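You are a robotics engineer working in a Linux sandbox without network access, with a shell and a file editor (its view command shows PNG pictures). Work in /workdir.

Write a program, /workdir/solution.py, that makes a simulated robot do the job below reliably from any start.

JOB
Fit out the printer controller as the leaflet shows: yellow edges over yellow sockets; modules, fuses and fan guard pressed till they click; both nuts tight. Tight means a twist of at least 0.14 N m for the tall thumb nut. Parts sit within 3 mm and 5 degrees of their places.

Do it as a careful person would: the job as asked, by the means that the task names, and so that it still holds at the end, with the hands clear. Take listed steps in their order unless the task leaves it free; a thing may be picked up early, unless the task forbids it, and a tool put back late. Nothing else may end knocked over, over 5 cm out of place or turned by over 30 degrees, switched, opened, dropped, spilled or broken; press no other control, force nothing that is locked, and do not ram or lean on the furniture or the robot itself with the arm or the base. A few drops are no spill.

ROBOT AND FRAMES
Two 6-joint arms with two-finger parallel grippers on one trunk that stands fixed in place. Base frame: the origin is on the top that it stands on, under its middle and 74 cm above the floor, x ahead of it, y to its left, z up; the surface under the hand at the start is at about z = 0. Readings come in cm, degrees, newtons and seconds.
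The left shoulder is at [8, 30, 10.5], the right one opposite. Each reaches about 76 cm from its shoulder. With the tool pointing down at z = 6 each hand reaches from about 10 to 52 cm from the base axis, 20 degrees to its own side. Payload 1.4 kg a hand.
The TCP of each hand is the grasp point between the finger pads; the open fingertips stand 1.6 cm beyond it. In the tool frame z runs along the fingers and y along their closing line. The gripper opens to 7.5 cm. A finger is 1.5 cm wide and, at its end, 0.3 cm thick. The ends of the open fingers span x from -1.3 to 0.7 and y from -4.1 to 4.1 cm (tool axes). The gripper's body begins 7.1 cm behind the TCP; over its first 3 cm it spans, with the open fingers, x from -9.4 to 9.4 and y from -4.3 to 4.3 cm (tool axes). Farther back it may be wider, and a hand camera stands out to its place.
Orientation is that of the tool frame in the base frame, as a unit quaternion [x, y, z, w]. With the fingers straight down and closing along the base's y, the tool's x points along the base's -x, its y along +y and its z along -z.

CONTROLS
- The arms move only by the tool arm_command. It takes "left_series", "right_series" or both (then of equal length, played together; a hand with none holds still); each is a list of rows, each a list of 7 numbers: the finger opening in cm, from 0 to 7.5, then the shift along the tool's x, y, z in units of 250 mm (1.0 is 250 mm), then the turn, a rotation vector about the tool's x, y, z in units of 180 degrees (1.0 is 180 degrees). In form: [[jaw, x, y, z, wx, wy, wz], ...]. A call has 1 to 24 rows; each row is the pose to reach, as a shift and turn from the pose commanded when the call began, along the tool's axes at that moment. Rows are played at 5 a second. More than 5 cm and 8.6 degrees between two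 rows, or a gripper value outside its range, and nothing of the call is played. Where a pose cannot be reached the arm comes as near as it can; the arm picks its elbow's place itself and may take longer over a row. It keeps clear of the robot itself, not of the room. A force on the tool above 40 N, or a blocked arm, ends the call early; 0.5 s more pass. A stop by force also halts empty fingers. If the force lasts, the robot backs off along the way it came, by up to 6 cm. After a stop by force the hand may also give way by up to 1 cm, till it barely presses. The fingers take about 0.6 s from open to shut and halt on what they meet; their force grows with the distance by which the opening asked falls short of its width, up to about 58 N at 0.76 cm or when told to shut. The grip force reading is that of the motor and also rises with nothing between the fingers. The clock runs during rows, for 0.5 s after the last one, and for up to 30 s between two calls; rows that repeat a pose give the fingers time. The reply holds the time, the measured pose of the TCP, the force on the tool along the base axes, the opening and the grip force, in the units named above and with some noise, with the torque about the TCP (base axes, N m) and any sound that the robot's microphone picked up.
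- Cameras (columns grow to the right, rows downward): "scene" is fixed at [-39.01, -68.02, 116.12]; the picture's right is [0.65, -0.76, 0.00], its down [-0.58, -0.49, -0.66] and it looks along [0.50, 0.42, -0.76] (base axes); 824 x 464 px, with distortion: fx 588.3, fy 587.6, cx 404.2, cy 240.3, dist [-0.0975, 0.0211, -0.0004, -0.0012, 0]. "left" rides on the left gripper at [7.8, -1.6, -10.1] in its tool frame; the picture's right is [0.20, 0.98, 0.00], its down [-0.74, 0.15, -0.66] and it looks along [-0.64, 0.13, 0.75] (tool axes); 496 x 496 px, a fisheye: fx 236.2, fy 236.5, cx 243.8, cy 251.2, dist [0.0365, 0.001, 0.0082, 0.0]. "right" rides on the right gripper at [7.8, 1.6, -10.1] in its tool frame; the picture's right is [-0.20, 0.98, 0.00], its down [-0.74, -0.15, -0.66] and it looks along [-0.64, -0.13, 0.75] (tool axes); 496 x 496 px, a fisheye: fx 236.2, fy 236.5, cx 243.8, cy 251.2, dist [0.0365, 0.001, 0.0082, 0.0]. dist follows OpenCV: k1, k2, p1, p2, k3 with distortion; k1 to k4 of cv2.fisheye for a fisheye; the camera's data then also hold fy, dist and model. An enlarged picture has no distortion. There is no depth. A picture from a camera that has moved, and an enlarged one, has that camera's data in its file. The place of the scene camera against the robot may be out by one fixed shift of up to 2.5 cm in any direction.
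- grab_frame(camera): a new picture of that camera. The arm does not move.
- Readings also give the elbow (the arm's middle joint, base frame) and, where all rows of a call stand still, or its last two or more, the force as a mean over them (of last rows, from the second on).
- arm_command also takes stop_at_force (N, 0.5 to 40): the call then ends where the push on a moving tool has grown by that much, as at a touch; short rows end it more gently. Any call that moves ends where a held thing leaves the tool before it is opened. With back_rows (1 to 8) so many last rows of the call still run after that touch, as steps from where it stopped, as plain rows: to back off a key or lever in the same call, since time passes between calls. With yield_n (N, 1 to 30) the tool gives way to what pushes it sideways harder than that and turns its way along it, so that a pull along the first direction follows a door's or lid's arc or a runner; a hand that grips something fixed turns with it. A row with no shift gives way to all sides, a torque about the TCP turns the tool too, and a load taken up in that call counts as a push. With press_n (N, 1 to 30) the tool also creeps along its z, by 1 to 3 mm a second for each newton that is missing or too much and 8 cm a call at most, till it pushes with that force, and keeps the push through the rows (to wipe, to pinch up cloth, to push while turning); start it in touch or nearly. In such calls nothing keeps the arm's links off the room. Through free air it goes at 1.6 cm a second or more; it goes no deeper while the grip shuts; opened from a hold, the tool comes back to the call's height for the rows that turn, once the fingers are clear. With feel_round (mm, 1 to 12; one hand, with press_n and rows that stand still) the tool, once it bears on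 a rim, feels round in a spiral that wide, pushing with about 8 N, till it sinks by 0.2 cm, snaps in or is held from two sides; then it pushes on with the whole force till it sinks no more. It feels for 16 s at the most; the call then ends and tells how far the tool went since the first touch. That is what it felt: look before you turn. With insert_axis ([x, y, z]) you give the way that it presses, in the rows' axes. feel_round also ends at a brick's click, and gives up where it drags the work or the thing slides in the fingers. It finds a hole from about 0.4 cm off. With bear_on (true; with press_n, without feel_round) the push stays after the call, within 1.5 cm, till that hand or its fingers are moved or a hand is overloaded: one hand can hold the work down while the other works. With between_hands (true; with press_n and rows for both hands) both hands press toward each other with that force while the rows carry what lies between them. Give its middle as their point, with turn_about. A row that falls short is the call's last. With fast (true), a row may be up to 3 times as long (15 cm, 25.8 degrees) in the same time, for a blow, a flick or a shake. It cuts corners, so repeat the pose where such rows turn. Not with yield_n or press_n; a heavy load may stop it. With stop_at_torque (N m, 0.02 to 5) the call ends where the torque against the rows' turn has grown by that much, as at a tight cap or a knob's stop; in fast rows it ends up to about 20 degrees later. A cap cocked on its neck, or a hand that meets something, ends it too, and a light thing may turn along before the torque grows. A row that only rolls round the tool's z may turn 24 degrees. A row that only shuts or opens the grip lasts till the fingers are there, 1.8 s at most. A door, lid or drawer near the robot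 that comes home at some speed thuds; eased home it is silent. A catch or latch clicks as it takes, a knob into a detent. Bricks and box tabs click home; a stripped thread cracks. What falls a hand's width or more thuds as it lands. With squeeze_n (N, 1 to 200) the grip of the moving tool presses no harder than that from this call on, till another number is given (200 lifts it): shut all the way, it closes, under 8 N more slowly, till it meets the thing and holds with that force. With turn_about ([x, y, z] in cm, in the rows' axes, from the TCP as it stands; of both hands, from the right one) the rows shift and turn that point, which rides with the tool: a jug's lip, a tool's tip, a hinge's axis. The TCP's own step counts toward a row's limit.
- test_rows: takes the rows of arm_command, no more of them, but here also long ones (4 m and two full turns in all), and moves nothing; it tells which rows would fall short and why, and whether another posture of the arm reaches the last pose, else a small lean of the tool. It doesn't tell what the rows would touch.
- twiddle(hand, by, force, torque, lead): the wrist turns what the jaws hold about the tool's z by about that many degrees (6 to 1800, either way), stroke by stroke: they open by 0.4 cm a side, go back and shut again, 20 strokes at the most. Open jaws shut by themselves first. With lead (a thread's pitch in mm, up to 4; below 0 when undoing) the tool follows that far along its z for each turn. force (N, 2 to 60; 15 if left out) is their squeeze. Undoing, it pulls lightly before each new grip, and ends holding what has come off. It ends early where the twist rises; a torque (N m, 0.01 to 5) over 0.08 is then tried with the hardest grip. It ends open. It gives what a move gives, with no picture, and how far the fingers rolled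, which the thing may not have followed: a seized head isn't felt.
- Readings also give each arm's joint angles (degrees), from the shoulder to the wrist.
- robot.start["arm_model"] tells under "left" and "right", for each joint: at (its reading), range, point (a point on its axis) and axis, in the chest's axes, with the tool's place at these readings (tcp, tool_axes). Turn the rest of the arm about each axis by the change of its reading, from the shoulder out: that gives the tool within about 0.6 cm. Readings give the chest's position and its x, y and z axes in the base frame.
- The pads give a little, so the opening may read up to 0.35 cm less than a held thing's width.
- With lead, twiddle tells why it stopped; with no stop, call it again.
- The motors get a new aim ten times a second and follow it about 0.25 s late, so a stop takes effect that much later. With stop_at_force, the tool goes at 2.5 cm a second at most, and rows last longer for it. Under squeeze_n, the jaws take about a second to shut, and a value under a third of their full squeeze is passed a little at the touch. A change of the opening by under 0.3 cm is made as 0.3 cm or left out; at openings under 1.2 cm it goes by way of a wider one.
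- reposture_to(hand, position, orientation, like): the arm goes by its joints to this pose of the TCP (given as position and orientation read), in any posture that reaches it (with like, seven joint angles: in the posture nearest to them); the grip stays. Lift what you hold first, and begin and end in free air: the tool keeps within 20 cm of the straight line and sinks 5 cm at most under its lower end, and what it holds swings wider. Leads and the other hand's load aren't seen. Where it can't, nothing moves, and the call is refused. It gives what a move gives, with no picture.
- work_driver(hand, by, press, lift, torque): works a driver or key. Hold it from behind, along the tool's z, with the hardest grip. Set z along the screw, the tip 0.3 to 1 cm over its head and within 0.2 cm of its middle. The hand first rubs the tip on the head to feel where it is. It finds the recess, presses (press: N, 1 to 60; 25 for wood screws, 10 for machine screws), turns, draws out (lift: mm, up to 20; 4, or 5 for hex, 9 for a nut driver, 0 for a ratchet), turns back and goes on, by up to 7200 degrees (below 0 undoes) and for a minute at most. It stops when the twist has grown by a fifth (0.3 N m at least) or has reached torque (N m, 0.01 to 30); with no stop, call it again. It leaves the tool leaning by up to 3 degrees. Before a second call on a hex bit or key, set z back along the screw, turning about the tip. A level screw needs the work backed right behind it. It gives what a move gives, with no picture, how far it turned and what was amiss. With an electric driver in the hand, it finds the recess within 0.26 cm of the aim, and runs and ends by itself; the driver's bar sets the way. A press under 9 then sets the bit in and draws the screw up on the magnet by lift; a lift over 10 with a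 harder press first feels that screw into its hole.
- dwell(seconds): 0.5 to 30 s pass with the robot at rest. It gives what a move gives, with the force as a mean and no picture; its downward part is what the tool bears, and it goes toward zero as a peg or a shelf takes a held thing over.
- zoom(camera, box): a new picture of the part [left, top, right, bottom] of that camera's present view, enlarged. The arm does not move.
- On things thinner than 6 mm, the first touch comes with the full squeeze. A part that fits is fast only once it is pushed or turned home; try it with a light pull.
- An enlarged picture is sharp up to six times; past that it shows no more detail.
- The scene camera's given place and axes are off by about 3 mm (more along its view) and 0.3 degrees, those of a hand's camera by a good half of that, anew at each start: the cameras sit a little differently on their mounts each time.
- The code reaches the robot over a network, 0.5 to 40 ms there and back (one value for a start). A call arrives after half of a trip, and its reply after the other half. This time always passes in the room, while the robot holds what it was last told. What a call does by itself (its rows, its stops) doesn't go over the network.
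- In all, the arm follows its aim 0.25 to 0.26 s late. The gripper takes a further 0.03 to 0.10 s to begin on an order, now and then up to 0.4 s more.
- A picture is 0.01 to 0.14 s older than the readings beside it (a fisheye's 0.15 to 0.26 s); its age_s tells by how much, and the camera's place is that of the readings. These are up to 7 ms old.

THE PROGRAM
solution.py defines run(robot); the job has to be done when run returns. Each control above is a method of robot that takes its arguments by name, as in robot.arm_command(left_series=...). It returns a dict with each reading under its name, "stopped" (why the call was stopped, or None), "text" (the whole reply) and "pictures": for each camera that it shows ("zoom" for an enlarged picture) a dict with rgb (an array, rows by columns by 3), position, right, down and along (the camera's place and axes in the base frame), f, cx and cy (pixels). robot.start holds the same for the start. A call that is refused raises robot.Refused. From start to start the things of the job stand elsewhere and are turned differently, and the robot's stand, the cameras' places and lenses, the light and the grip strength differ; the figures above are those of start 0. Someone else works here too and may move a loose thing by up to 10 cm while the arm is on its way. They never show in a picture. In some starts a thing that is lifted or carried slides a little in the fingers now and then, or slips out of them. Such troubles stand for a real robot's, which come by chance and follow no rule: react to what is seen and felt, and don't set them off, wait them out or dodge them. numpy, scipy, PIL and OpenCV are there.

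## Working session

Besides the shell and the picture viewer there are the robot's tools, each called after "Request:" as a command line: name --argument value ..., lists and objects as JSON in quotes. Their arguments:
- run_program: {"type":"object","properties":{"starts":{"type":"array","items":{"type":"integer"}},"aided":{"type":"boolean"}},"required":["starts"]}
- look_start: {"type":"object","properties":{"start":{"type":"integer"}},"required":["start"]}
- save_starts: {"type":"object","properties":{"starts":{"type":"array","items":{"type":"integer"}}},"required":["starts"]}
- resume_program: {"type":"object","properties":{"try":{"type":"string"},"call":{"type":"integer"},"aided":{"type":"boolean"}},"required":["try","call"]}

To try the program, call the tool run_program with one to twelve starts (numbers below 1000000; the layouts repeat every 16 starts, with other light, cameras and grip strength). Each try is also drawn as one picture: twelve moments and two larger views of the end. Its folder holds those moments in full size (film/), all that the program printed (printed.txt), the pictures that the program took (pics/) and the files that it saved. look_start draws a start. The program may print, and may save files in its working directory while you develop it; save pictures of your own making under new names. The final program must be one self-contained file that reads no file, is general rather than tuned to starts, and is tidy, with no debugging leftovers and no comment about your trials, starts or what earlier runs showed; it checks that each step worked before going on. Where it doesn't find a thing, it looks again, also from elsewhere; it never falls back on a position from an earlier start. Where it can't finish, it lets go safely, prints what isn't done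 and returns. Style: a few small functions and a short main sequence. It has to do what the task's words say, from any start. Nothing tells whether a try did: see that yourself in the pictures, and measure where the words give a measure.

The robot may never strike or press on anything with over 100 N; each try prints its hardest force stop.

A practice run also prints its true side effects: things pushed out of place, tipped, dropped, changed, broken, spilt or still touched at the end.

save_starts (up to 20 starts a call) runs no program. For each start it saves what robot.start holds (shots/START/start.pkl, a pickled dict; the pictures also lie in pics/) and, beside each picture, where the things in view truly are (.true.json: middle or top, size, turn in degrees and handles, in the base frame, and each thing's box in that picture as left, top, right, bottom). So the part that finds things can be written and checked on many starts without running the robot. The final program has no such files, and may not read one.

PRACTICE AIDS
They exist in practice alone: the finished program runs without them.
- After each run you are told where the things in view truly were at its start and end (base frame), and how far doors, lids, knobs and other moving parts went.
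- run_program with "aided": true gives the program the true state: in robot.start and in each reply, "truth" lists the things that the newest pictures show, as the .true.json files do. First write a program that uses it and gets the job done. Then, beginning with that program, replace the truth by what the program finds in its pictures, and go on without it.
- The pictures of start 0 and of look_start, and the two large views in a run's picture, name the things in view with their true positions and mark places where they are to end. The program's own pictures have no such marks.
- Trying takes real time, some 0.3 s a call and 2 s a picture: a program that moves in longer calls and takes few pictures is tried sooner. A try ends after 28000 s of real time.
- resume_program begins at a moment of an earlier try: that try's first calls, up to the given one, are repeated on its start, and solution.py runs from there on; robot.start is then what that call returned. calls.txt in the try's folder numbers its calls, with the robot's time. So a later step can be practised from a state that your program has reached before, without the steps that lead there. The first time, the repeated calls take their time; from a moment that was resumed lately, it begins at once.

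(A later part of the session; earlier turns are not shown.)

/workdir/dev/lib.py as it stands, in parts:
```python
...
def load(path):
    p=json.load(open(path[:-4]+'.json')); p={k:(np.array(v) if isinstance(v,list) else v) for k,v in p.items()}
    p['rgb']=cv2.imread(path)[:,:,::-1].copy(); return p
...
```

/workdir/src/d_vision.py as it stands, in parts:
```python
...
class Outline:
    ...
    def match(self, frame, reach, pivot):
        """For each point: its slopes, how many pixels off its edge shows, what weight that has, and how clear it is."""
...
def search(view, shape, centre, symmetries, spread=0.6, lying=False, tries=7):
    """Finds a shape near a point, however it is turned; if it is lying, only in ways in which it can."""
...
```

```bash
cd /workdir; dev/lg 040_start334 554 770 2 200 | head -120
```

```text
554 hand_over left (-1.00, -5.60, 1.53)
554 lay_down left
555 l 18 j.00 g1.77 f56 p [17.71 1.95 3.57] F [0 0 2]
556 l 14 press_n 1.5 j.00 g1.77 f55 p [17.74 1.92 2.05] F [0 1 1]
557 l 2 j2.17 g2.17 f0 p [17.74 1.98 1.95] F [-2 2 0]
558 l 2 j3.27 g3.25 f0 p [17.77 1.99 1.96] F [-1 0 0]
559 l 7 j3.27 g3.25 f0 p [18.96 2.81 4.47] F [1 -1 -1]
559 inspect left red fuse [17.19 2.01 .6]
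560 l 12 j3.27 g3.25 f0 p [17.57 1.76 12.07] F [0 0 -1]
562 = identify (red fuse, [17.83 1.26 .36 z(-.48 .87 .06)])
563 l 20 j3.30 g3.25 f0 p [17.43 .95 5.] F [1 1 1]
563 take_hold left red fuse [17.83 1.26 .36 z(-.48 .87 .06)] [.9 2.8] True
565 l 6 j3.30 g3.25 f0 p [17.08 .9 3.38] F [1 -2 0]
567 l 7 j3.30 g3.25 f0 p [17.16 1.01 1.77] F [0 0 6]
568 l 6 j3.30 g3.25 f0 p [17.03 .95 1.77] F [0 2 5]
569 l 5 press_n 1 j3.30 g3.25 f0 p [17.02 .93 1.8] F [1 3 1]
570 l 2 j.00 g1.77 f55 p [16.99 .89 1.76] F [0 2 4]
571 l 2 j.00 g1.77 f55 p [16.99 .89 1.76] F [1 2 3]
572 l 7 j.00 g1.77 f55 p [17.07 .93 5.15] F [-1 0 -1]
573 hand_over left (-1.00, -5.60, 1.53)
574 l 20 j.00 g1.77 f55 p [33.94 7.94 13.79] F [2 0 0]
576 r 20 j1.90 g1.92 f0 p [26.64 5.19 14.5] F [-1 0 3]
576 take_hold right red fuse [34.87 7.30 12.04 z(-.91 -.37 .18)] [-.2 .65]
578 r 7 j1.90 g1.92 f0 p [29.01 6.28 15.06] F [-1 -2 -1]
580 r 6 j1.90 g1.92 f0 p [29.68 6.19 14.75] F [-1 0 2]
582 r 6 j1.90 g1.92 f0 p [29.67 6.15 14.94] F [0 0 0]
584 r 7 j1.90 g1.92 f0 p [31.46 6.71 14.56] F [-3 -3 1]
585 r 6 j1.90 g1.92 f0 p [31.1 7.18 14.61] F [-1 0 -1]
586 r 2 j.00 g.40 f55 p [31.13 7.15 14.63] F [0 2 0]
587 r 2 j.00 g.40 f55 p [31.13 7.15 14.63] F [0 1 0]
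588 l 2 j2.87 g2.88 f0 p [34.18 7.96 13.84] F [1 -1 0]
589 l 7 j2.87 g2.88 f0 p [33.47 11.33 17.55] F [1 -1 -2]
590 l 15 j2.87 g2.88 f0 p [26.67 39.95 22.4] F [1 -1 1]
591 r 23 j.00 g.00 f41 p [41.69 -9.72 13.86] F [0 1 -2] heard thud | stopped in row 9 (right hand) the held thing left the tool
591 SETBACK a part has slipped out
591 take_stock
592 r 2 j.00 g.00 f40 p [41.69 -9.75 13.81] F [0 1 0]
593 r 2 j1.70 g1.71 f0 p [41.7 -9.75 13.83] F [-1 0 -1]
593 inspect right red fuse [43.77 -10.46 .6]
594 r 10 j1.70 g1.71 f0 p [40.54 -12.68 12.16] F [-3 0 -2]
596 = identify (None, None)
596 strays red fuse
597 r 9 j1.70 g1.71 f0 p [30.22 -18.33 16.89] F [0 -1 -2]
599 = strays ()
599 strays red fuse
600 r 15 j1.70 g1.71 f0 p [33.13 -28.96 13.75] F [-1 0 1]
602 = strays ()
602 inspect left red fuse [50.5 3. .6]
603 r 24 j1.70 g1.71 f0 p [26.47 -40.32 22.96] F [-1 0 -2]
604 l 23 j2.87 g2.88 f0 p [46.75 1.48 12.09] F [-3 2 -2]
606 = identify (red fuse, [50.47 3.46 1.79 z(.00 .01 -1.00)])
607 l 18 j3.30 g3.25 f0 p [48.91 3.93 5.48] F [-4 2 -1]
607 take_hold left red fuse [50.47 3.46 1.79 z(.00 .01 -1.00)] [1.2 2.8] False
609 l 6 j3.30 g3.25 f0 p [48.83 3.63 3.9] F [1 0 0]
611 l 6 j3.30 g3.25 f0 p [48.86 3.35 4.17] F [4 -1 1]
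613 l 7 j3.30 g3.25 f0 p [49.72 3.16 2.69] F [-3 3 0]
614 l 6 j3.30 g3.25 f0 p [49.76 3.01 2.55] F [-1 0 -1]
615 l 2 j.00 g1.77 f55 p [49.77 2.98 2.59] F [2 -2 3]
616 l 2 j.00 g1.77 f55 p [49.77 2.98 2.59] F [3 -2 1]
617 l 7 j.00 g1.77 f55 p [48.56 3.49 5.72] F [3 -2 0]
618 hand_over left (-1.00, -5.60, 1.53)
619 l 22 j.00 g1.77 f55 p [32.48 -6.09 18.37] F [0 0 0]
621 r 18 j1.90 g2.01 f0 p [28.08 -13.05 19.05] F [0 -1 0]
621 take_hold right red fuse [32.70 -6.57 17.51 z(-.60 -.80 .01)] [-.2 .65]
623 r 7 j1.90 g2.01 f0 p [29.22 -10.08 19.32] F [-2 -1 0]
625 r 7 j1.90 g2.01 f0 p [30.22 -8.61 19.2] F [-1 -1 -1]
626 r 6 j1.90 g2.01 f0 p [30.13 -8.79 19.14] F [2 1 0]
627 r 2 j.00 g.40 f55 p [30. -8.75 19.21] F [1 1 1]
628 r 2 j.00 g.40 f55 p [30. -8.75 19.21] F [1 1 -1]
629 l 2 j2.87 g2.88 f0 p [32.44 -6.12 18.14] F [2 0 0]
630 l 9 j2.87 g2.88 f0 p [34.41 -1.67 19.71] F [-4 0 -1]
631 l 21 j2.87 g2.88 f0 p [26.72 40.08 22.15] F [0 0 1]
632 r 23 j.00 g.40 f55 p [32.82 -26.33 7.03] F [0 0 2]
632 post_watcher
633 l 23 j2.87 g2.88 f0 p [23.81 -19.19 12.17] F [0 3 0]
635 miss [-.06 -.3 2.12] [-1.8 0. .3] v2 held [-.43 .04 3.02 z(.23 -.01 -.97)]
636 r 7 j.00 g.40 f55 p [32.94 -26.36 5.7] F [0 -1 0]
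637 r 6 j.00 g.43 f55 p [32.83 -26.06 5.65] F [1 -1 0]
638 r 6 j.00 g.43 f54 p [32.83 -26.15 5.63] F [-1 1 -1]
640 miss [.04 -.08 .8] [-.5 -.9 -.6] v2 held [-.43 .07 2.99 z(.24 -.02 -.97)]
640 press_home
641 r 6 press_n 4 j.00 g.43 f55 p [32.8 -26.15 5.32] F [0 -1 6]
643 miss [.01 .01 .54] [.3 -1.8 .2] v2 held [-.43 .10 3.01 z(.23 -.04 -.97)]
644 r 6 press_n 15, feel_round 2 j.00 g.40 f55 p [32.83 -26.09 5.17] F [-4 -2 9] the right tool went since the first touch [.02, .0, -.09]
645 r 6 press_n 16 j.00 g.40 f55 p [32.82 -26.09 5.11] F [-2 -6 14]
646 r 6 press_n 28 j.00 g.40 f56 p [32.59 -26.09 4.55] F [-2 -12 28]
647 r 8 press_n 1 j.00 g.40 f55 p [32.9 -26.14 5.46] F [3 -1 1]
649 miss [.01 -.02 .68] [1.3 .5 -.1] v2 held [-.47 -.00 3.08 z(.23 .00 -.97)]
649 = press_home False
650 r 6 j.00 g.40 f55 p [33. -26.3 6.08] F [0 0 0]
652 miss [.14 -.27 1.21] [.3 .1 -.1] v2 held [-.48 -.00 3.07 z(.24 .00 -.97)]
653 r 6 j.00 g.40 f55 p [32.88 -25.99 5.66] F [1 -1 0]
654 r 6 j.00 g.40 f55 p [32.83 -26.17 5.65] F [1 -1 0]
655 r 6 j.00 g.40 f55 p [32.76 -26.02 5.7] F [0 0 1]
657 miss [-.1 .08 .84] [.4 -.5 .7] v2 held [-.48 .03 3.09 z(.23 -.01 -.97)]
658 r 6 j.00 g.40 f55 p [32.8 -25.99 5.84] F [-2 2 -1]
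659 r 6 j.00 g.40 f55 p [32.93 -26.07 5.82] F [1 0 0]
660 r 6 j.00 g.40 f55 p [32.89 -26.07 5.7] F [0 0 0]
662 miss [-.07 -.01 .84] [.2 1.4 .3] v2 held [-.44 .00 3.05 z(.23 .01 -.97)]
662 press_home
663 r 6 press_n 4 j.00 g.40 f55 p [32.91 -26.01 5.36] F [0 -1 5]
665 miss [.01 .1 .59] [.6 .7 .6] v2 held [-.46 .01 3.09 z(.23 .00 -.97)]
666 r 6 press_n 15, feel_round 2 j.00 g.40 f55 p [32.86 -25.84 5.29] F [0 -6 10] the right tool went since the first touch [-.03, .0, -.02]
667 r 6 press_n 16 j.00 g.40 f55 p [32.86 -25.83 5.25] F [-1 -7 14]
668 r 6 press_n 28 j.00 g.40 f55 p [32.57 -25.81 4.74] F [-3 -12 28]
669 r 8 press_n 1 j.00 g.40 f55 p [32.81 -25.75 5.59] F [1 0 0]
671 miss [-.03 .22 .73] [.5 .4 .6] v2 held [-.49 -.01 3.13 z(.23 .01 -.97)]
671 = press_home False
672 r 6 j.00 g.40 f55 p [32.68 -25.7 6.44] F [0 -1 0]
674 miss [-.19 .29 1.57] [-.6 1.1 -.7] v2 held [-.42 .01 2.94 z(.23 .01 -.97)]
675 r 6 j.00 g.40 f55 p [32.77 -26.12 5.77] F [0 1 1]
676 r 6 j.00 g.40 f55 p [32.72 -25.89 5.69] F [2 0 1]
677 r 6 j.00 g.40 f55 p [32.73 -26. 5.71] F [-2 1 0]
679 miss [-.09 .17 .88] [.2 -1.2 -.1] v2 held [-.43 .02 2.98 z(.24 -.02 -.97)]
680 r 6 j.00 g.40 f55 p [32.86 -26.17 5.57] F [-2 1 0]
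681 r 6 j.00 g.40 f55 p [32.93 -26.16 5.66] F [0 1 -1]
682 r 6 j.00 g.40 f55 p [32.83 -26.1 5.72] F [2 0 0]
684 miss [-.07 .01 .88] [.1 .8 .1] v2 held [-.42 .02 2.97 z(.23 -.01 -.97)]
684 press_home
685 r 6 press_n 4 j.00 g.40 f56 p [32.65 -25.97 5.36] F [1 -3 9]Exception ignored on flushing sys.stdout:
BrokenPipeError: [Errno 32] Broken pipe
```

```bash
cd /workdir; dev/lg 040_start334 685 790 2 200 2>/dev/null | grep -v '^[0-9]* r [67] j' | head -100; cat src/e_kinds.py
```

```text
685 r 6 press_n 4 j.00 g.40 f56 p [32.65 -25.97 5.36] F [1 -3 9]
687 miss [-.24 .12 .63] [1. 1.5 -.3] v2 held [-.42 .01 2.97 z(.23 .00 -.97)]
687 = press_home False
690 miss [0. .02 1.27] [-.6 -1.7 .4] v2 held [-.43 .10 2.95 z(.25 -.05 -.97)]
695 miss [.12 -.07 .8] [.7 2.6 .4] v2 held [-.41 .02 2.97 z(.23 -.00 -.97)]
700 miss [-.02 -.01 .94] [-.1 -1.2 -.2] v2 held [-.41 .05 2.95 z(.24 -.02 -.97)]
705 miss [.05 -.01 .82] [.6 1.3 .4] v2 held [-.42 .02 2.99 z(.23 .00 -.97)]
705 press_home
706 r 6 press_n 4 j.00 g.40 f55 p [32.89 -26.05 5.26] F [-3 -1 4]
708 miss [-0. .1 .52] [1.1 .4 .7] v2 held [-.41 .06 2.97 z(.23 -.02 -.97)]
709 r 6 press_n 15, feel_round 2 j.00 g.40 f55 p [32.82 -25.93 5.2] F [1 -7 13] the right tool went since the first touch [-.03, .0, -.03]
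710 r 6 press_n 16 j.00 g.40 f55 p [32.84 -25.91 5.16] F [1 -9 17]
711 r 6 press_n 28 j.00 g.40 f55 p [32.6 -25.9 4.62] F [-2 -14 29]
712 r 8 press_n 1 j.00 g.40 f55 p [32.83 -25.85 5.51] F [1 -2 0]
714 miss [-.05 .2 .71] [1.4 2.4 2.] v2 held [-.48 -.02 3.09 z(.23 .02 -.97)]
714 = press_home False
715 SETBACK it doesnt go in
715 take_stock
716 r 2 j.00 g.40 f55 p [32.75 -25.82 6.37] F [1 0 1]
717 l 23 j2.87 g2.88 f0 p [27.16 40.13 22.54] F [1 0 2]
718 r 9 j.00 g.00 f42 p [32.92 -25.98 7.21] F [0 0 2] stopped in row 6 (right hand) the held thing left the tool
718 SETBACK a part has slipped out
718 take_stock
719 r 2 j.00 g.00 f42 p [32.95 -25.98 7.22] F [0 0 0]
720 r 2 j1.70 g1.71 f0 p [32.95 -25.98 7.23] F [1 0 0]
720 inspect right red fuse [33.19 -25.7 .6]
721 r 12 j1.70 g1.71 f0 p [30.8 -27.68 12.08] F [1 -1 0]
723 = identify (None, None)
723 strays red fuse
724 r 11 j1.70 g1.71 f0 p [34.05 -22.46 15.65] F [-2 0 -2]
726 = strays ([30.83 -29.55 .93])
726 inspect right red fuse [30.83 -29.55 .93]
727 r 8 j1.70 g1.71 f0 p [32.45 -31.12 12.14] F [-1 0 0]
729 = identify (red fuse, [30.93 -29.14 .30 z(-.21 -.97 .07)])
730 r 10 j3.35 g3.29 f0 p [30.64 -30.55 5.35] F [-1 1 1]
730 take_hold right red fuse [30.93 -29.14 .30 z(-.21 -.97 .07)] [.95 2.85] True
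736 r 5 press_n 1 j3.35 g3.29 f0 p [30.89 -30.58 3.42] F [1 0 0]
737 r 2 j.00 g.00 f43 p [30.92 -30.56 3.42] F [0 1 0]
738 r 2 j3.35 g3.29 f0 p [30.86 -30.55 3.38] F [2 -1 0]
739 SETBACK the fingers didnt meet a part
739 take_stock
739 inspect right red fuse [30.73 -30.05 .57]
740 r 13 j3.35 g3.29 f0 p [28.38 -30.23 14.25] F [0 0 -1]
742 = identify (red fuse, [31.28 -28.93 .69 z(-.21 -.98 .03)])
743 r 19 j3.51 g3.60 f0 p [28.53 -33.13 4.88] F [-1 0 2]
743 take_hold right red fuse [31.28 -28.93 .69 z(-.21 -.98 .03)] [1.11 3.01] True
748 r 4 press_n 1 j3.51 g3.60 f0 p [29.43 -31.64 2.8] F [0 0 -1]
749 r 5 press_n 1 j3.51 g3.60 f0 p [29.48 -31.67 2.48] F [-1 1 0]
750 r 2 j.00 g.00 f42 p [29.51 -31.74 2.46] F [0 0 0]
751 r 2 j3.51 g3.50 f0 p [29.5 -31.69 2.41] F [-1 1 0]
752 SETBACK the fingers didnt meet a part
752 take_stock
752 inspect right red fuse [31.08 -29.85 .92]
753 r 10 j3.51 g3.50 f0 p [28.34 -39.01 11.34] F [0 1 0]
755 = identify (red fuse, [31.86 -28.62 .47 z(-.08 -.99 .09)])
756 r 18 j3.52 g3.50 f0 p [27.46 -34.68 10.36] F [3 -1 2]
757 r 17 j3.52 g3.50 f0 p [30.33 -32.53 5.86] F [-1 0 2]
757 take_hold right red fuse [31.86 -28.62 .47 z(-.08 -.99 .09)] [1.12 3.02] True
765 r 5 press_n 1 j3.52 g3.50 f0 p [31.57 -30.41 4.58] F [1 0 0]
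766 r 2 j.00 g.00 f42 p [31.57 -30.45 4.57] F [-1 0 0]
767 r 2 j3.52 g3.50 f0 p [31.37 -30.41 4.45] F [2 -2 0]
768 SETBACK the fingers didnt meet a part
768 take_stock
768 inspect right red fuse [31.79 -29.55 .76]
769 r 10 j3.52 g3.50 f0 p [31.35 -28.98 11.7] F [-1 -1 -1]
771 = identify (red fuse, [32.07 -28.31 .50 z(-.10 -.99 .04)])
772 r 17 j3.27 g3.19 f0 p [29.1 -28.71 6.74] F [2 0 0]
772 take_hold right red fuse [32.07 -28.31 .50 z(-.10 -.99 .04)] [.88 2.77] True
778 r 5 press_n 1 j3.27 g3.19 f0 p [31.05 -29.26 4.05] F [0 0 2]
779 r 2 j.00 g.28 f55 p [31.18 -28.28 4.05] F [-1 4 2]
780 r 2 j.00 g.28 f55 p [31.18 -28.28 4.04] F [-2 4 3]
781 r 2 j3.27 g3.29 f0 p [31.22 -29.13 4.05] F [0 0 1]
782 SETBACK the fingers didnt meet a part
782 take_stock
782 inspect right red fuse [31.98 -29.25 .74]
783 r 9 j3.27 g3.29 f0 p [27.97 -28.86 13.07] F [0 0 -2]
785 = identify (red fuse, [31.77 -28.34 1.06 z(-.08 -1.00 .04)])
786 r 13 j3.53 g3.60 f0 p [28.97 -28.85 10.3] F [-1 1 -1]
787 r 12 j3.53 g3.60 f0 p [30.73 -30.86 6.59] F [0 0 1]
787 take_hold right red fuse [31.77 -28.34 1.06 z(-.08 -1.00 .04)] [1.13 3.03] True
# ---------------------------------------------------------------- kinds of parts, and the leaflet's steps

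def turns(count):
    return turn(Z, np.arange(count) * 360 / count)


@dataclass(eq=False)
class Kind:
    name: str
    shape: Shape
    looks: dict  # square cm of each colour that it shows on the chart, the telling one first
    lying_height: float  # of its middle, as it lies about
    top: tuple  # taken from above: the height of the fingertips, and its widths along x and y there
    side: tuple = ()  # taken from the side: the height of the fingers' edge, and its widths there
    ways_round: int = 1  # in how many turns about its z it fits
    entry: float = 0.6  # how far above its place it first meets what takes it
    clicks: bool = True
    rises: tuple = (0,)  # how much higher it may also be taken from above
    most_lean: float = 42  # of the tool that fits it
    reversible: bool = False
    seating: float = 0.35  # how far above its place it may be, once it has gone in
    clarity: float = 1  # how well its edges show

    @property
    def symmetries(self):
        return turns(self.ways_round)

    @property
    def likenesses(self):
        """All turns that leave it looking the same."""
        return np.concatenate([self.symmetries @ turn(X, flip, self.shape.centre) for flip in (0, 180)[: 1 + self.reversible]])


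def driver(name, colour):
    return Kind(name, Shape(driver_solids(colour)), {colour: 2.2, "yellow": 0.6}, 0.9, (1.4, 1.4, 1.07), (1.2, 2.03, 1.51), rises=(0, 0.25))


def fuse(colour):
    return Kind(f"{colour} fuse", Shape(fuse_solids(colour), 0.07), {colour: 2.2}, 0.4, (1.25, 0.5, 1.9), (1.15, 0.38, 1.9), 2, rises=(0, 0.15))


AXIS_DRIVER, FEED_DRIVER = driver("axis driver", "blue"), driver("feed driver", "red")
GREEN_FUSE, RED_FUSE = fuse("green"), fuse("red")
RELAY = Kind("relay", Shape(relay_solids()), dict(dull=3.8, yellow=0.2), 0.9, (1.55, 1.87, 1.56), (1.4, 1.87, 1.56), rises=(0, 0.25))
RADIO = Kind("radio", Shape(radio_solids()), dict(blue=1.8, dull=4.3), 0.9, (0.35, 2.89, 2.39), (1.2, 2.89, 2.39), rises=(0, 0.35))
LID = Kind("lid", Shape(lid_solids(), 0.2), dict(teal=12, dull=3), 3.1, (3.45, 4.8, 4.8), (), 2, 1.47, False)
NUT = Kind("thumb nut", Shape(nut_solids()), dict(dull=6, yellow=0.3), 1, (2.9, 1.92, 1.92), (2.2, 1.92, 1.92), 24, 0.8, False,
           most_lean=7, seating=0.68, clarity=0.65)
FAN = Kind("fan", Shape(fan_solids()), dict(dull=13), 0.5, (0.15, 4.02, 4.02), (0.9, 4.02, 4.02), 4, 1.6, False)
GUARD = Kind("fan guard", Shape(guard_solids()), dict(yellow=17), 0.4, (0.12, 4.2, 4.2), (), 2, reversible=True)
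KINDS = [AXIS_DRIVER, FEED_DRIVER, RELAY, RADIO, GREEN_FUSE, RED_FUSE, LID, NUT, FAN, GUARD]
ALIKE = [{AXIS_DRIVER, RADIO, RELAY, NUT, FAN}, {FEED_DRIVER, RED_FUSE}]
BOARD = Shape(board_solids(), 0.15)
LEAFLET = Shape(placed(turn(Y, -63), [box(14.85, 0, 29.7, 42, -0.1, 0, "light")]), 0.5)

LID_REST = 1.6
STEPS = ([(AXIS_DRIVER, (*spot, SEATED)) for spot in DRIVER_SPOTS[:3]] + [(FEED_DRIVER, (*DRIVER_SPOTS[3], SEATED))]
         + [(RELAY, (*spot, SEATED)) for spot in RELAY_SPOTS] + [(RADIO, (*RADIO_SPOT, SEATED))]
         + [(GREEN_FUSE, (*FUSE_SPOTS["green"], SEATED)), (RED_FUSE, (*FUSE_SPOTS["red"], SEATED))]
         + [(LID, (0, 0, LID_REST)), (NUT, (0, STUD_Y, 2.3)), (NUT, (0, -STUD_Y, 2.3))]
         + [(FAN, (0, 0, LID_REST + 4.59)), (GUARD, (0, 0, LID_REST + 5.59))])
```

```bash
cd /workdir/dev; export OMP_NUM_THREADS=1 OPENBLAS_NUM_THREADS=1; ls ../runs | tail -15; ls ../runs/040_start334 ; python cs.py 330 4 040_start334:606 :609 :621 :623 :635 :643 :649 :729 2>&1 | tail -5; cat cs.py | head -30
```

```text
037_start12
038_start300
039_start300
040_start312
040_start313
040_start314
040_start315
040_start316
040_start319
040_start320
040_start322
040_start324
040_start326
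040_start328
040_start334
bench0_45.pkl
bench1_107.pkl
bench2_158.pkl
bench3_209.pkl
bench4_281.pkl
bench5_330.pkl
bench6_449.pkl
bench7_489.pkl
bench8_539.pkl
calls.txt
cases.pkl
film
film.png
log.txt
moves.pkl
my
pics
printed.txt
solution.py
from lib import *
# usage: cs.py size cols run:call[:crop[:index]] ...   draws the best (or index-th) part case of a call, with the board case if any
size,cols=int(sys.argv[1]),int(sys.argv[2]); ims=[]; cache={}
for a in sys.argv[3:]:
    if ':' not in a or a[0]==':' : a=run+':'+a.lstrip(':')
    run,call,*rest=a.split(':'); crop=float(rest[0]) if rest and rest[0] else None
    if run not in cache: cache[run]=cases(run)
    call=str(max(c['call'] for c in cache[run] if c['call']<=int(call))); cs=[c for c in cache[run] if c['call']==int(call)]
    parts=[c for c in cs if isinstance(c['shape'],str) and c['shape']!='board'] or cs
    c=parts[int(rest[1])] if len(rest)>1 else max(parts,key=lambda c:c['share'])
    v=case_view(c['also'][0] if c.get('also') else c)
    ims.append(label(draw(v,[(case_shape(c),c['frame'])],size,crop),'%s %s %s %.2f n%d'%(run[-2:],call,c['fn'],c['share'],c['count'])))
show(ims,cols=cols)
```

View /workdir/pics/m.png

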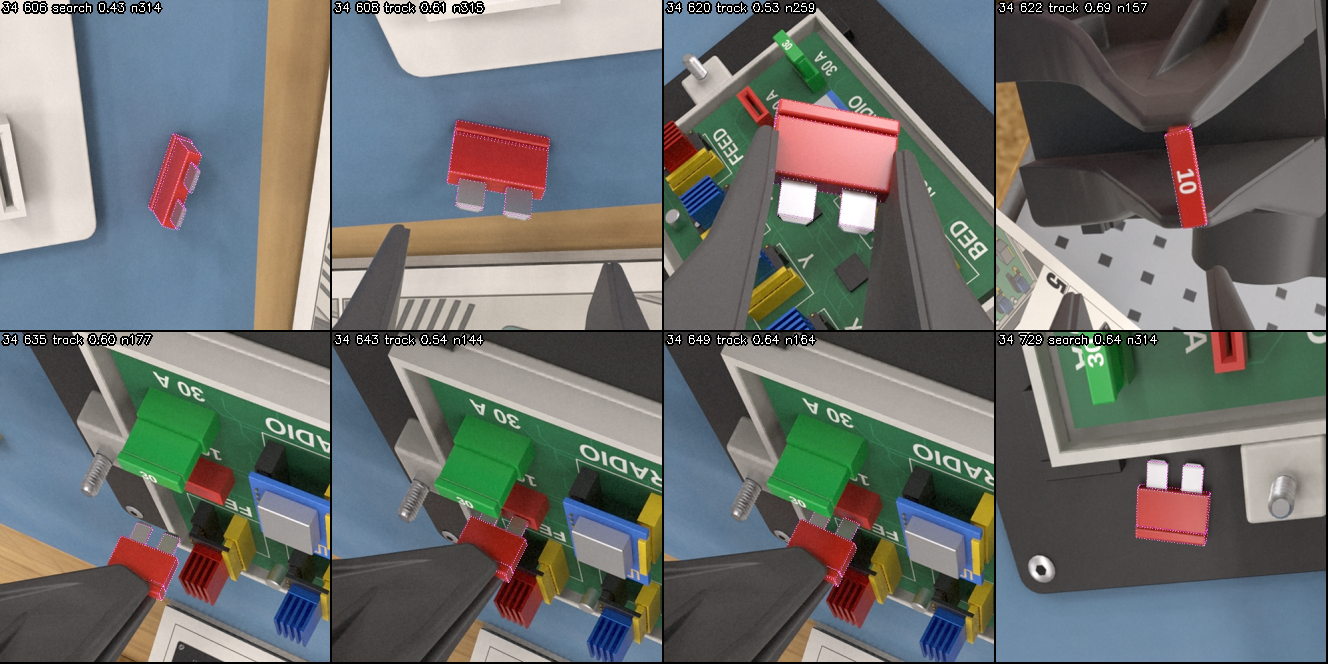

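```bash
cd /workdir; python - <<'E'
import json,glob
for f in sorted(glob.glob('shots/14/pics/*scene*.true.json')+glob.glob('shots/14/*scene*.true.json')):
    d=json.load(open(f))
    for t in (d if isinstance(d,list) else d.get('things',d)):
        print({k:t[k] for k in t if k in('name','middle','top','size')})
E
```

```text
{'name': 'controller lid', 'size': [20.4, 11.4, 6.2]}
{'name': 'cooling fan', 'size': [4.0, 4.0, 1.0]}
{'name': 'axis driver', 'size': [1.5, 2.0, 2.3]}
{'name': 'axis driver', 'size': [1.5, 2.0, 2.3]}
{'name': 'axis driver', 'size': [1.5, 2.0, 2.3]}
{'name': 'feed driver', 'size': [1.5, 2.0, 2.3]}
{'name': 'heater relay', 'size': [1.6, 1.9, 2.4]}
{'name': 'heater relay', 'size': [1.6, 1.9, 2.4]}
{'name': 'radio module', 'size': [2.4, 2.9, 1.5]}
{'name': 'red fuse', 'size': [1.9, 0.5, 1.9]}
{'name': 'green fuse', 'size': [1.9, 0.5, 1.9]}
{'name': 'fan guard', 'size': [4.2, 4.2, 0.8]}
{'name': 'tall thumb nut', 'size': [1.9, 1.9, 3.8]}
{'name': 'tall thumb nut', 'size': [1.9, 1.9, 3.8]}
{'name': 'filament carton', 'size': [7.0, 20.5, 20.5]}
{'name': 'fuse holder', 'size': [9.6, 4.4, 1.2]}
```

```bash
cd /workdir/dev; export OMP_NUM_THREADS=1 OPENBLAS_NUM_THREADS=1; cat q1.py; python q1.py 040_start334 330 643 649 665 708 2>&1 | tail -5; grep -n "def fuse_solids" -A8 ../src/c_models.py; grep -n "FUSE_SPOTS" ../src/c_models.py
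```

```text
from lib import *
# q1.py run size call... : the best two-view fit of the part of each call, drawn in both views
run=sys.argv[1]; size=int(sys.argv[2]); C=cases(run); ims=[]
for call in map(int,sys.argv[3:]):
    cs=[c for c in C if c['call']==call]
    for c in cs: print(call,c['fn'],c['shape'] if isinstance(c['shape'],str) else '?','%.2f'%c['share'],c['count'],len(c.get('also') or []),np.round(c['frame'][:3,3],2))
    parts=[c for c in cs if isinstance(c['shape'],str) and c['shape']!='board' and c.get('also')]
    if not parts: continue
    c=max(parts,key=lambda c:(c['share']-.12)*c['count'])
    for k in (c,c['also'][0]):
        ims.append(label(draw(case_view(k),[(case_shape(c),c['frame'])],size,None),'%s %.2f n%d'%(call,c['share'],c['count'])))
show(ims,cols=4)
708 fit ? 0.51 2176 0 [ 34.07 -20.04   0.3 ]
708 track red fuse 0.63 145 0 [ 33.2  -25.75   1.96]
708 fit red fuse 0.48 243 1 [ 32.97 -25.65   2.05]
708 fit red fuse 0.47 243 1 [ 32.97 -25.65   2.05]
708 fit red fuse 0.55 239 1 [ 33.03 -25.66   2.03]
31:def fuse_solids(colour):
32-    blades = [box(0, y, 0.06, 0.53, 0, 0.63, "light") for y in (0.47, -0.47)]
33-    return blades + [box(0, 0, 0.38, 1.9, 0.63, 1.58, colour), box(0, 0, 0.5, 1.9, 1.58, 1.875, colour)]
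34-
35-
36-def bore(x, y, diameter, height, sides=14):
37-    return rod(x, y, diameter, -DECAL, height + DECAL, "hole", sides)
38-
39-
67:RADIO_SPOT, FUSE_SPOTS = (-2.6, -1.9), {"green": (-3.6, -5.6), "red": (-1.0, -5.6)}
89:    solids += [solid for colour, spot in FUSE_SPOTS.items() for solid in socket(*spot, 0.66, 2.0, colour, 0.165)]
```

View /workdir/pics/m.png

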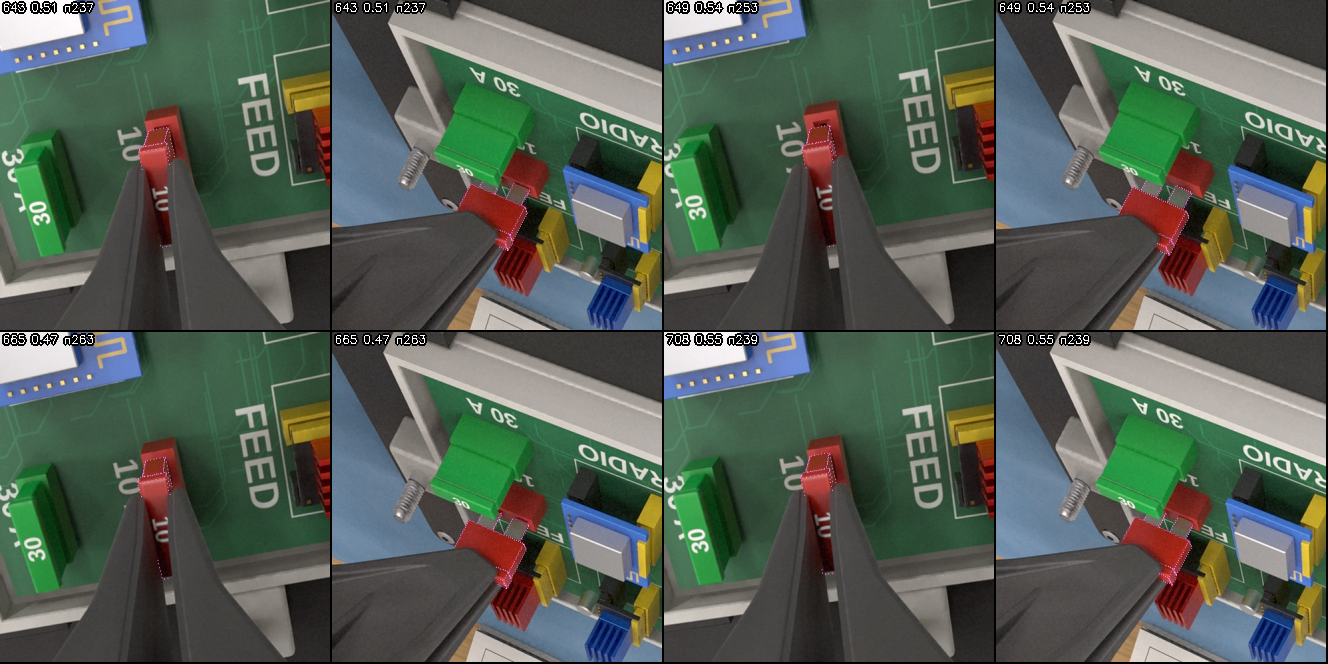

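```bash
cd /workdir/dev; export OMP_NUM_THREADS=1 OPENBLAS_NUM_THREADS=1; cat lg; cat > q26.py <<'E'
import glob,re,subprocess,sys
for run in sorted(glob.glob('../runs/034_*')+glob.glob('../runs/040_*')):
    name=run.split('/')[-1]
    L=subprocess.run(['./lg',name,'0','3000','2','220'],capture_output=True,text=True).stdout.split('\n')
    kind=None
    for i,l in enumerate(L):
        m=re.search(r'take_hold \w+ ([a-z ]+) \[',l)
        if m: kind=m.group(1)
        if re.match(r'\d+ press_home',l) and kind and 'fuse' in kind:
            j=i+1; out=[]
            while j<len(L) and not re.search('= press_home|SETBACK',L[j]):
                t=L[j]
                if ' miss ' in t: out.append(re.search(r'miss (\[[^\]]*\])',t).group(1)); held=re.search(r'held (.*)',t).group(1)
                elif 'press_n' in t and 'press_n 1 ' not in t and 'press_n 7' not in t: out.append(re.search(r'press_n (\d+)',t).group(1)+('f' if 'feel' in t else '')+re.search(r'F (\[[^\]]*\])',t).group(1)+('CL' if 'click' in t or 'snap' in t else ''))
                j+=1
            print(name[-3:],l.split()[0],kind[0],' '.join(out),L[j].split()[-1],held)
E
python q26.py
```

```text
#!/usr/bin/env python
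"""lg RUN from to [level 0..3 | regex to keep] [width]"""
import sys,re
run,a,b=sys.argv[1],int(sys.argv[2]),int(sys.argv[3]); lv=sys.argv[4] if len(sys.argv)>4 else '1'; w=int(sys.argv[5]) if len(sys.argv)>5 else 130
keep={'0':r'STEP|SETBACK|REFUSED|stopped|Error|^\d+ (lay_down|chart_anew|note_)|heard: (?!snap)'}
keep['1']=keep['0']+r'|miss|= identify|^\d+ (inspect|hand_over|screw)|heard|feel|torque'
keep['2']=r'^\d+ (?!= (find|inspect|close_in|pick_up|fetch|hand_over)|find|close_in|pick_up|look_in|identify|park|~|fetch|carry)'
keep['3']=r'^\d+ (?!= (find|inspect|pick_up|fetch|hand_over)|find|close_in|pick_up|identify|park|fetch|carry)'
last=''
for l in open('/workdir/runs/%s/log.txt'%run):
    m=re.match(r'\s*(\d+)\s+[\d.]+\s+(.*)',l)
    if not m or not a<=int(m[1])<=b: continue
    l=m[1]+' '+m[2]
    for x,y in ((r' +',' '),(r'\b0\.(\d)',r'.\1'),(r' x\([^)]*\)',''),(r' cpu [\d.]+',''),('; the commanded pose is now.*',''),(' share ',' '),(r'\. arm ',''),(r' n \d+>','>'),(' jaw ',' j'),(' gap ',' g'),(' grip ',' f'),(r"['{}:]",''),('axis driver','drv'),('thumb nut','nut'),(r'\[ ','['),(r' \]',']'),(' views ',' v')): l=re.sub(x,y,l)
    if lv in '01': l=re.sub(' held .*| z\\(.*','',l)
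    if re.search(keep.get(lv,lv).replace('heard:','heard'),l) and l!=last: print(l[:w].rstrip()); last=l
300 678 g 4[2 0 4] [-.02 -.05 .57] 15f[1 1 6] 16[0 0 9]CL [.02 -.07 -.03] True [.44 .01 2.92 z(-.22 -.01 -.97)]
300 737 r 4[0 -1 6] [.01 .07 .53] 15f[2 2 10] 16[1 4 19]CL [.04 -.02 -.02] True [.07 .06 2.41 z(.03 -.02 -1.00)]
301 511 g 4[-1 0 5] [-.01 -.15 .59] 15f[-1 1 6] 16[0 2 9]CL [-.03 .02 .02] True [.12 .01 2.38 z(-.02 -.02 -1.00)]
301 577 r 4[-1 1 2] [.03 .02 .54] 15f[-4 5 5]CL [-.01 -.04 -.05] True [.55 -.05 2.80 z(-.41 .03 -.91)]
302 610 g 4[1 -5 10] [-.07 .14 .54] 15f[0 -8 13] 16[-1 -8 15] 28[-2 -13 25] [-.56 .36 .95] False [-.59 .05 2.91 z(.26 -.02 -.96)]
302 627 g 4[-2 0 3] [-.07 .26 .61] False [-.59 .07 2.90 z(.26 -.04 -.96)]
302 638 g 4[-1 -2 7] [.03 .01 .47] 15f[2 -4 9] 16[-2 -4 11] 28[-2 -13 26] [.04 -.06 .74] False [-.59 .07 2.90 z(.26 -.03 -.96)]
302 655 g 4[1 -2 6] [-.08 .12 .55] 15f[2 -6 13] 16[-2 -6 15] 28[-1 -13 30] [-.1 -.07 .77] False [-.60 .10 2.91 z(.26 -.06 -.96)]
302 685 g 4[-1 0 5] [-.04 .04 .5] 15f[-2 4 5]CL [-.04 .16 .08] True [-.45 .00 2.81 z(.17 -.00 -.99)]
302 757 r 4[0 0 7] [.09 .04 .7] 15f[0 1 4]CL [.04 -.01 -.01] True [-.18 .04 2.74 z(.01 .00 -1.00)]
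303 509 g 4[0 2 9] [-.01 -.12 .56] 15f[-1 0 9] 16[0 2 7]CL [-.01 .01 .03] True [-.16 .01 2.84 z(.05 -.01 -1.00)]
303 588 r 4[2 1 4] [.04 .08 .61] 15f[0 0 5]CL [.06 0. -.07] True [.16 .04 2.75 z(-.05 -.02 -1.00)]
304 646 g 4[0 0 5] [.09 .06 .56] 15f[0 0 10] 16[-2 -1 15] 28[-2 -2 27]CL [.08 -.01 -.06] True [.58 .00 3.14 z(-.22 .00 -.98)]
304 702 r 4[0 1 7] [.01 -.07 .52] 15f[-1 1 7] 16[-1 2 18]CL [-.03 -.02 -.06] True [-.20 .06 2.78 z(.03 -.03 -1.00)]
305 672 g 4[-1 1 4] [-.03 .03 .69] 15f[-1 0 4]CL [-.07 -.12 -.26] True [.24 .07 2.56 z(-.10 -.04 -.99)]
305 724 r 4[-1 -1 6] [-.03 .11 .56] 15f[1 -3 10] 16[0 -6 15] 28[-2 -7 25]CL [-.12 .11 -.07] True [.11 -.09 2.60 z(-.01 .05 -1.00)]
306 823 g 4[1 1 5] [.04 .14 .6] 15f[-1 -1 4] 16[1 1 8]CL [.01 -0. -.04] True [-.32 -.06 3.12 z(.06 .04 -1.00)]
306 872 r 4[1 1 6] [0. -.07 .54] 15f[0 -2 4]CL [0. -.03 -.04] True [-.04 .00 3.16 z(-.20 -.00 -.98)]
307 547 g 4[0 1 6] [-.02 .01 .54] 15f[-2 -1 4]CL [-.01 -.02 -.05] True [.22 .00 2.99 z(-.22 -.01 -.98)]
307 603 r 4[0 1 4] [.02 .17 .58] 15f[-1 -1 6] 16[0 3 11] 28[0 4 29]CL [.01 .07 -.05] True [-.46 .01 3.38 z(.01 -.00 -1.00)]
308 552 g 4[1 2 5] [.02 .12 .55] 15f[-1 1 6] 16[0 0 9]CL [.02 .01 -.02] True [-.15 .05 3.05 z(-.03 -.00 -1.00)]
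308 615 r 4[1 1 5] [.09 -.06 .54] 15f[0 0 4]CL [.07 -.02 -.01] True [-.07 .02 3.34 z(-.19 .01 -.98)]
309 482 g 4[0 0 4] [-.03 .04 .6] 15f[-1 0 6]CL [-.02 .03 -.03] True [.35 .06 2.71 z(-.22 -.02 -.98)]
309 540 r 4[1 0 5] [.02 .07 .64] 15f[-1 1 12] 16[-2 1 14] 28[-2 1 26]CL [.03 .05 -.06] True [.27 .04 2.96 z(-.19 -.03 -.98)]
310 705 g 4[0 -1 5] [.15 .03 .65] 15f[1 0 10] 16[0 -1 16] 28[-2 -6 27]CL [-0. -.01 -.08] True [.76 .02 2.86 z(-.43 -.03 -.90)]
310 762 r 4[0 1 3] [-.12 -.24 .62] False [.70 -.01 2.81 z(-.40 -.01 -.92)]
310 788 r 4[-3 -5 0] [-.02 .07 .63] 15f[0 -2 7] 16[-1 -3 19] 28[-4 -6 26]CL [0. .03 -.07] True [.70 .04 2.79 z(-.40 -.04 -.91)]
311 582 g 4[2 2 5] [-.01 -.13 .56] 15f[-1 0 4]CL [-.01 -.02 -.04] True [.10 .06 3.21 z(-.22 -.02 -.98)]
311 644 r 4[-2 -1 3] [.11 .16 .63] 15f[1 1 8] 16[0 1 17] 28[-3 -1 27] [.16 .12 .65] False [.25 .09 2.79 z(-.20 -.03 -.98)]
311 666 r 4[2 3 7] [.05 -.04 .52] 15f[0 0 3]CL [-.04 -.03 -0.] True [.25 .00 2.76 z(-.19 .00 -.98)]
312 597 g 4[-2 -3 1] [.03 -.1 .56] 15f[-1 -2 2]CL [.01 .02 -.05] True [.22 .04 3.00 z(-.22 -.02 -.98)]
312 671 r 4[-3 -2 5] [.02 .05 .49] 15f[-2 -2 0]CL [0. .02 -.03] True [.17 .04 3.36 z(-.22 -.00 -.98)]
313 731 g 4[0 0 4] [-.03 -.05 .59] 15f[-2 0 6] 16[0 3 20]CL [-.03 0. -.03] True [.09 .01 2.44 z(.02 .00 -1.00)]
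313 799 r 4[2 3 8] [.21 .13 .64] False [.25 .00 2.80 z(-.01 .00 -1.00)]
313 810 r 4[0 2 7] [.03 .03 .51] 15f[-1 -1 5]CL [.03 .09 -.1] True [.32 .02 2.83 z(-.05 -.01 -1.00)]
314 545 g 4[0 2 5] [.02 .1 .57] 15f[-1 0 3]CL [.02 .04 0.] True [.22 .06 3.20 z(-.16 -.02 -.99)]
314 617 r 4[2 -2 6] [-.02 -.02 .53] 15f[0 0 3]CL [-.03 .02 .03] True [.02 -.03 2.58 z(.04 -.00 -1.00)]
315 978 g 4[1 1 8] [.18 .22 .64] False [.13 -.00 2.63 z(-.20 .00 -.98)]
315 1003 g 4[-1 -1 1] [.03 -0. .55] 15f[0 1 8] 16[1 1 19]CL [.02 .03 -.04] True [.13 .01 2.63 z(-.20 -.02 -.98)]
315 1076 r 4[0 1 6] [-.01 -.04 .53] 15f[0 -2 3]CL [.04 -.06 .03] True [.14 .06 2.72 z(-.20 -.02 -.98)]
316 606 g 4[0 0 5] [-.02 -.05 .61] 15f[2 1 10] 16[0 0 7]CL [-.01 .02 .03] True [.14 .01 3.30 z(-.15 .01 -.99)]
316 656 r 4[2 2 8] [0. .15 .59] 15f[-1 0 4] 16[1 2 12]CL [-.02 .07 -.01] True [-.66 .00 3.01 z(.04 .00 -1.00)]
319 543 g 4[0 0 5] [.02 .16 .59] 15f[-1 0 9] 16[-1 2 12] 28[0 4 27]CL [.01 .09 -.01] True [-.23 .02 2.62 z(.02 -.01 -1.00)]
319 648 r 4[1 1 9] [.18 .03 .66] 15f[2 1 8] 16[-2 1 18] 28[-1 4 26] [.22 -.22 .7] False [.08 .05 2.63 z(-.05 -.03 -1.00)]
319 675 r 4[1 0 5] [-.02 0. .59] 15f[-1 0 6] 16[-2 0 8]CL [-.05 .08 -0.] True [.06 .00 2.62 z(-.04 .00 -1.00)]
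324 610 g 4[1 1 5] [-.03 -.01 .56] 15f[0 -1 5]CL [-0. -.04 -.04] True [.17 -.02 2.46 z(-.23 -.00 -.97)]
324 752 r 4[0 -1 5] [-.05 -.03 .59] 15f[0 -1 4]CL [-0. .06 -.05] True [.04 .04 2.75 z(-.18 -.04 -.98)]
326 676 g 4[0 -2 6] [.02 0. .56] 15f[-1 -1 5]CL [-.08 -1.29 -1.68] False [1.24 .00 4.23 z(.49 .00 -.87)]
328 581 g 4[2 2 6] [-.03 -.04 .52] 15f[-1 -2 2]CL [-.02 -.03 -.03] True [-.04 .04 3.28 z(-.16 -.02 -.99)]
328 649 r 4[1 3 5] [.13 .06 .55] 15f[-3 -3 8] 16[0 1 18]CL [.11 -.03 -.06] True [-.28 -.00 3.38 z(-.17 -.00 -.98)]
334 526 g 4[0 -1 4] [-.02 -.12 .57] 15f[-2 1 7] 16[-2 4 15] 28[-3 4 26]CL [-.01 -.07 -.03] True [.01 .02 2.52 z(.01 -.01 -1.00)]
334 640 r 4[0 -1 6] [.01 .01 .54] 15f[-4 -2 9] 16[-2 -6 14] 28[-2 -12 28] [.01 -.02 .68] False [-.47 -.00 3.08 z(.23 .00 -.97)]
334 662 r 4[0 -1 5] [.01 .1 .59] 15f[0 -6 10] 16[-1 -7 14] 28[-3 -12 28] [-.03 .22 .73] False [-.49 -.01 3.13 z(.23 .01 -.97)]
334 684 r 4[1 -3 9] [-.24 .12 .63] False [-.42 .01 2.97 z(.23 .00 -.97)]
334 705 r 4[-3 -1 4] [-0. .1 .52] 15f[1 -7 13] 16[1 -9 17] 28[-2 -14 29] [-.05 .2 .71] False [-.48 -.02 3.09 z(.23 .02 -.97)]
```

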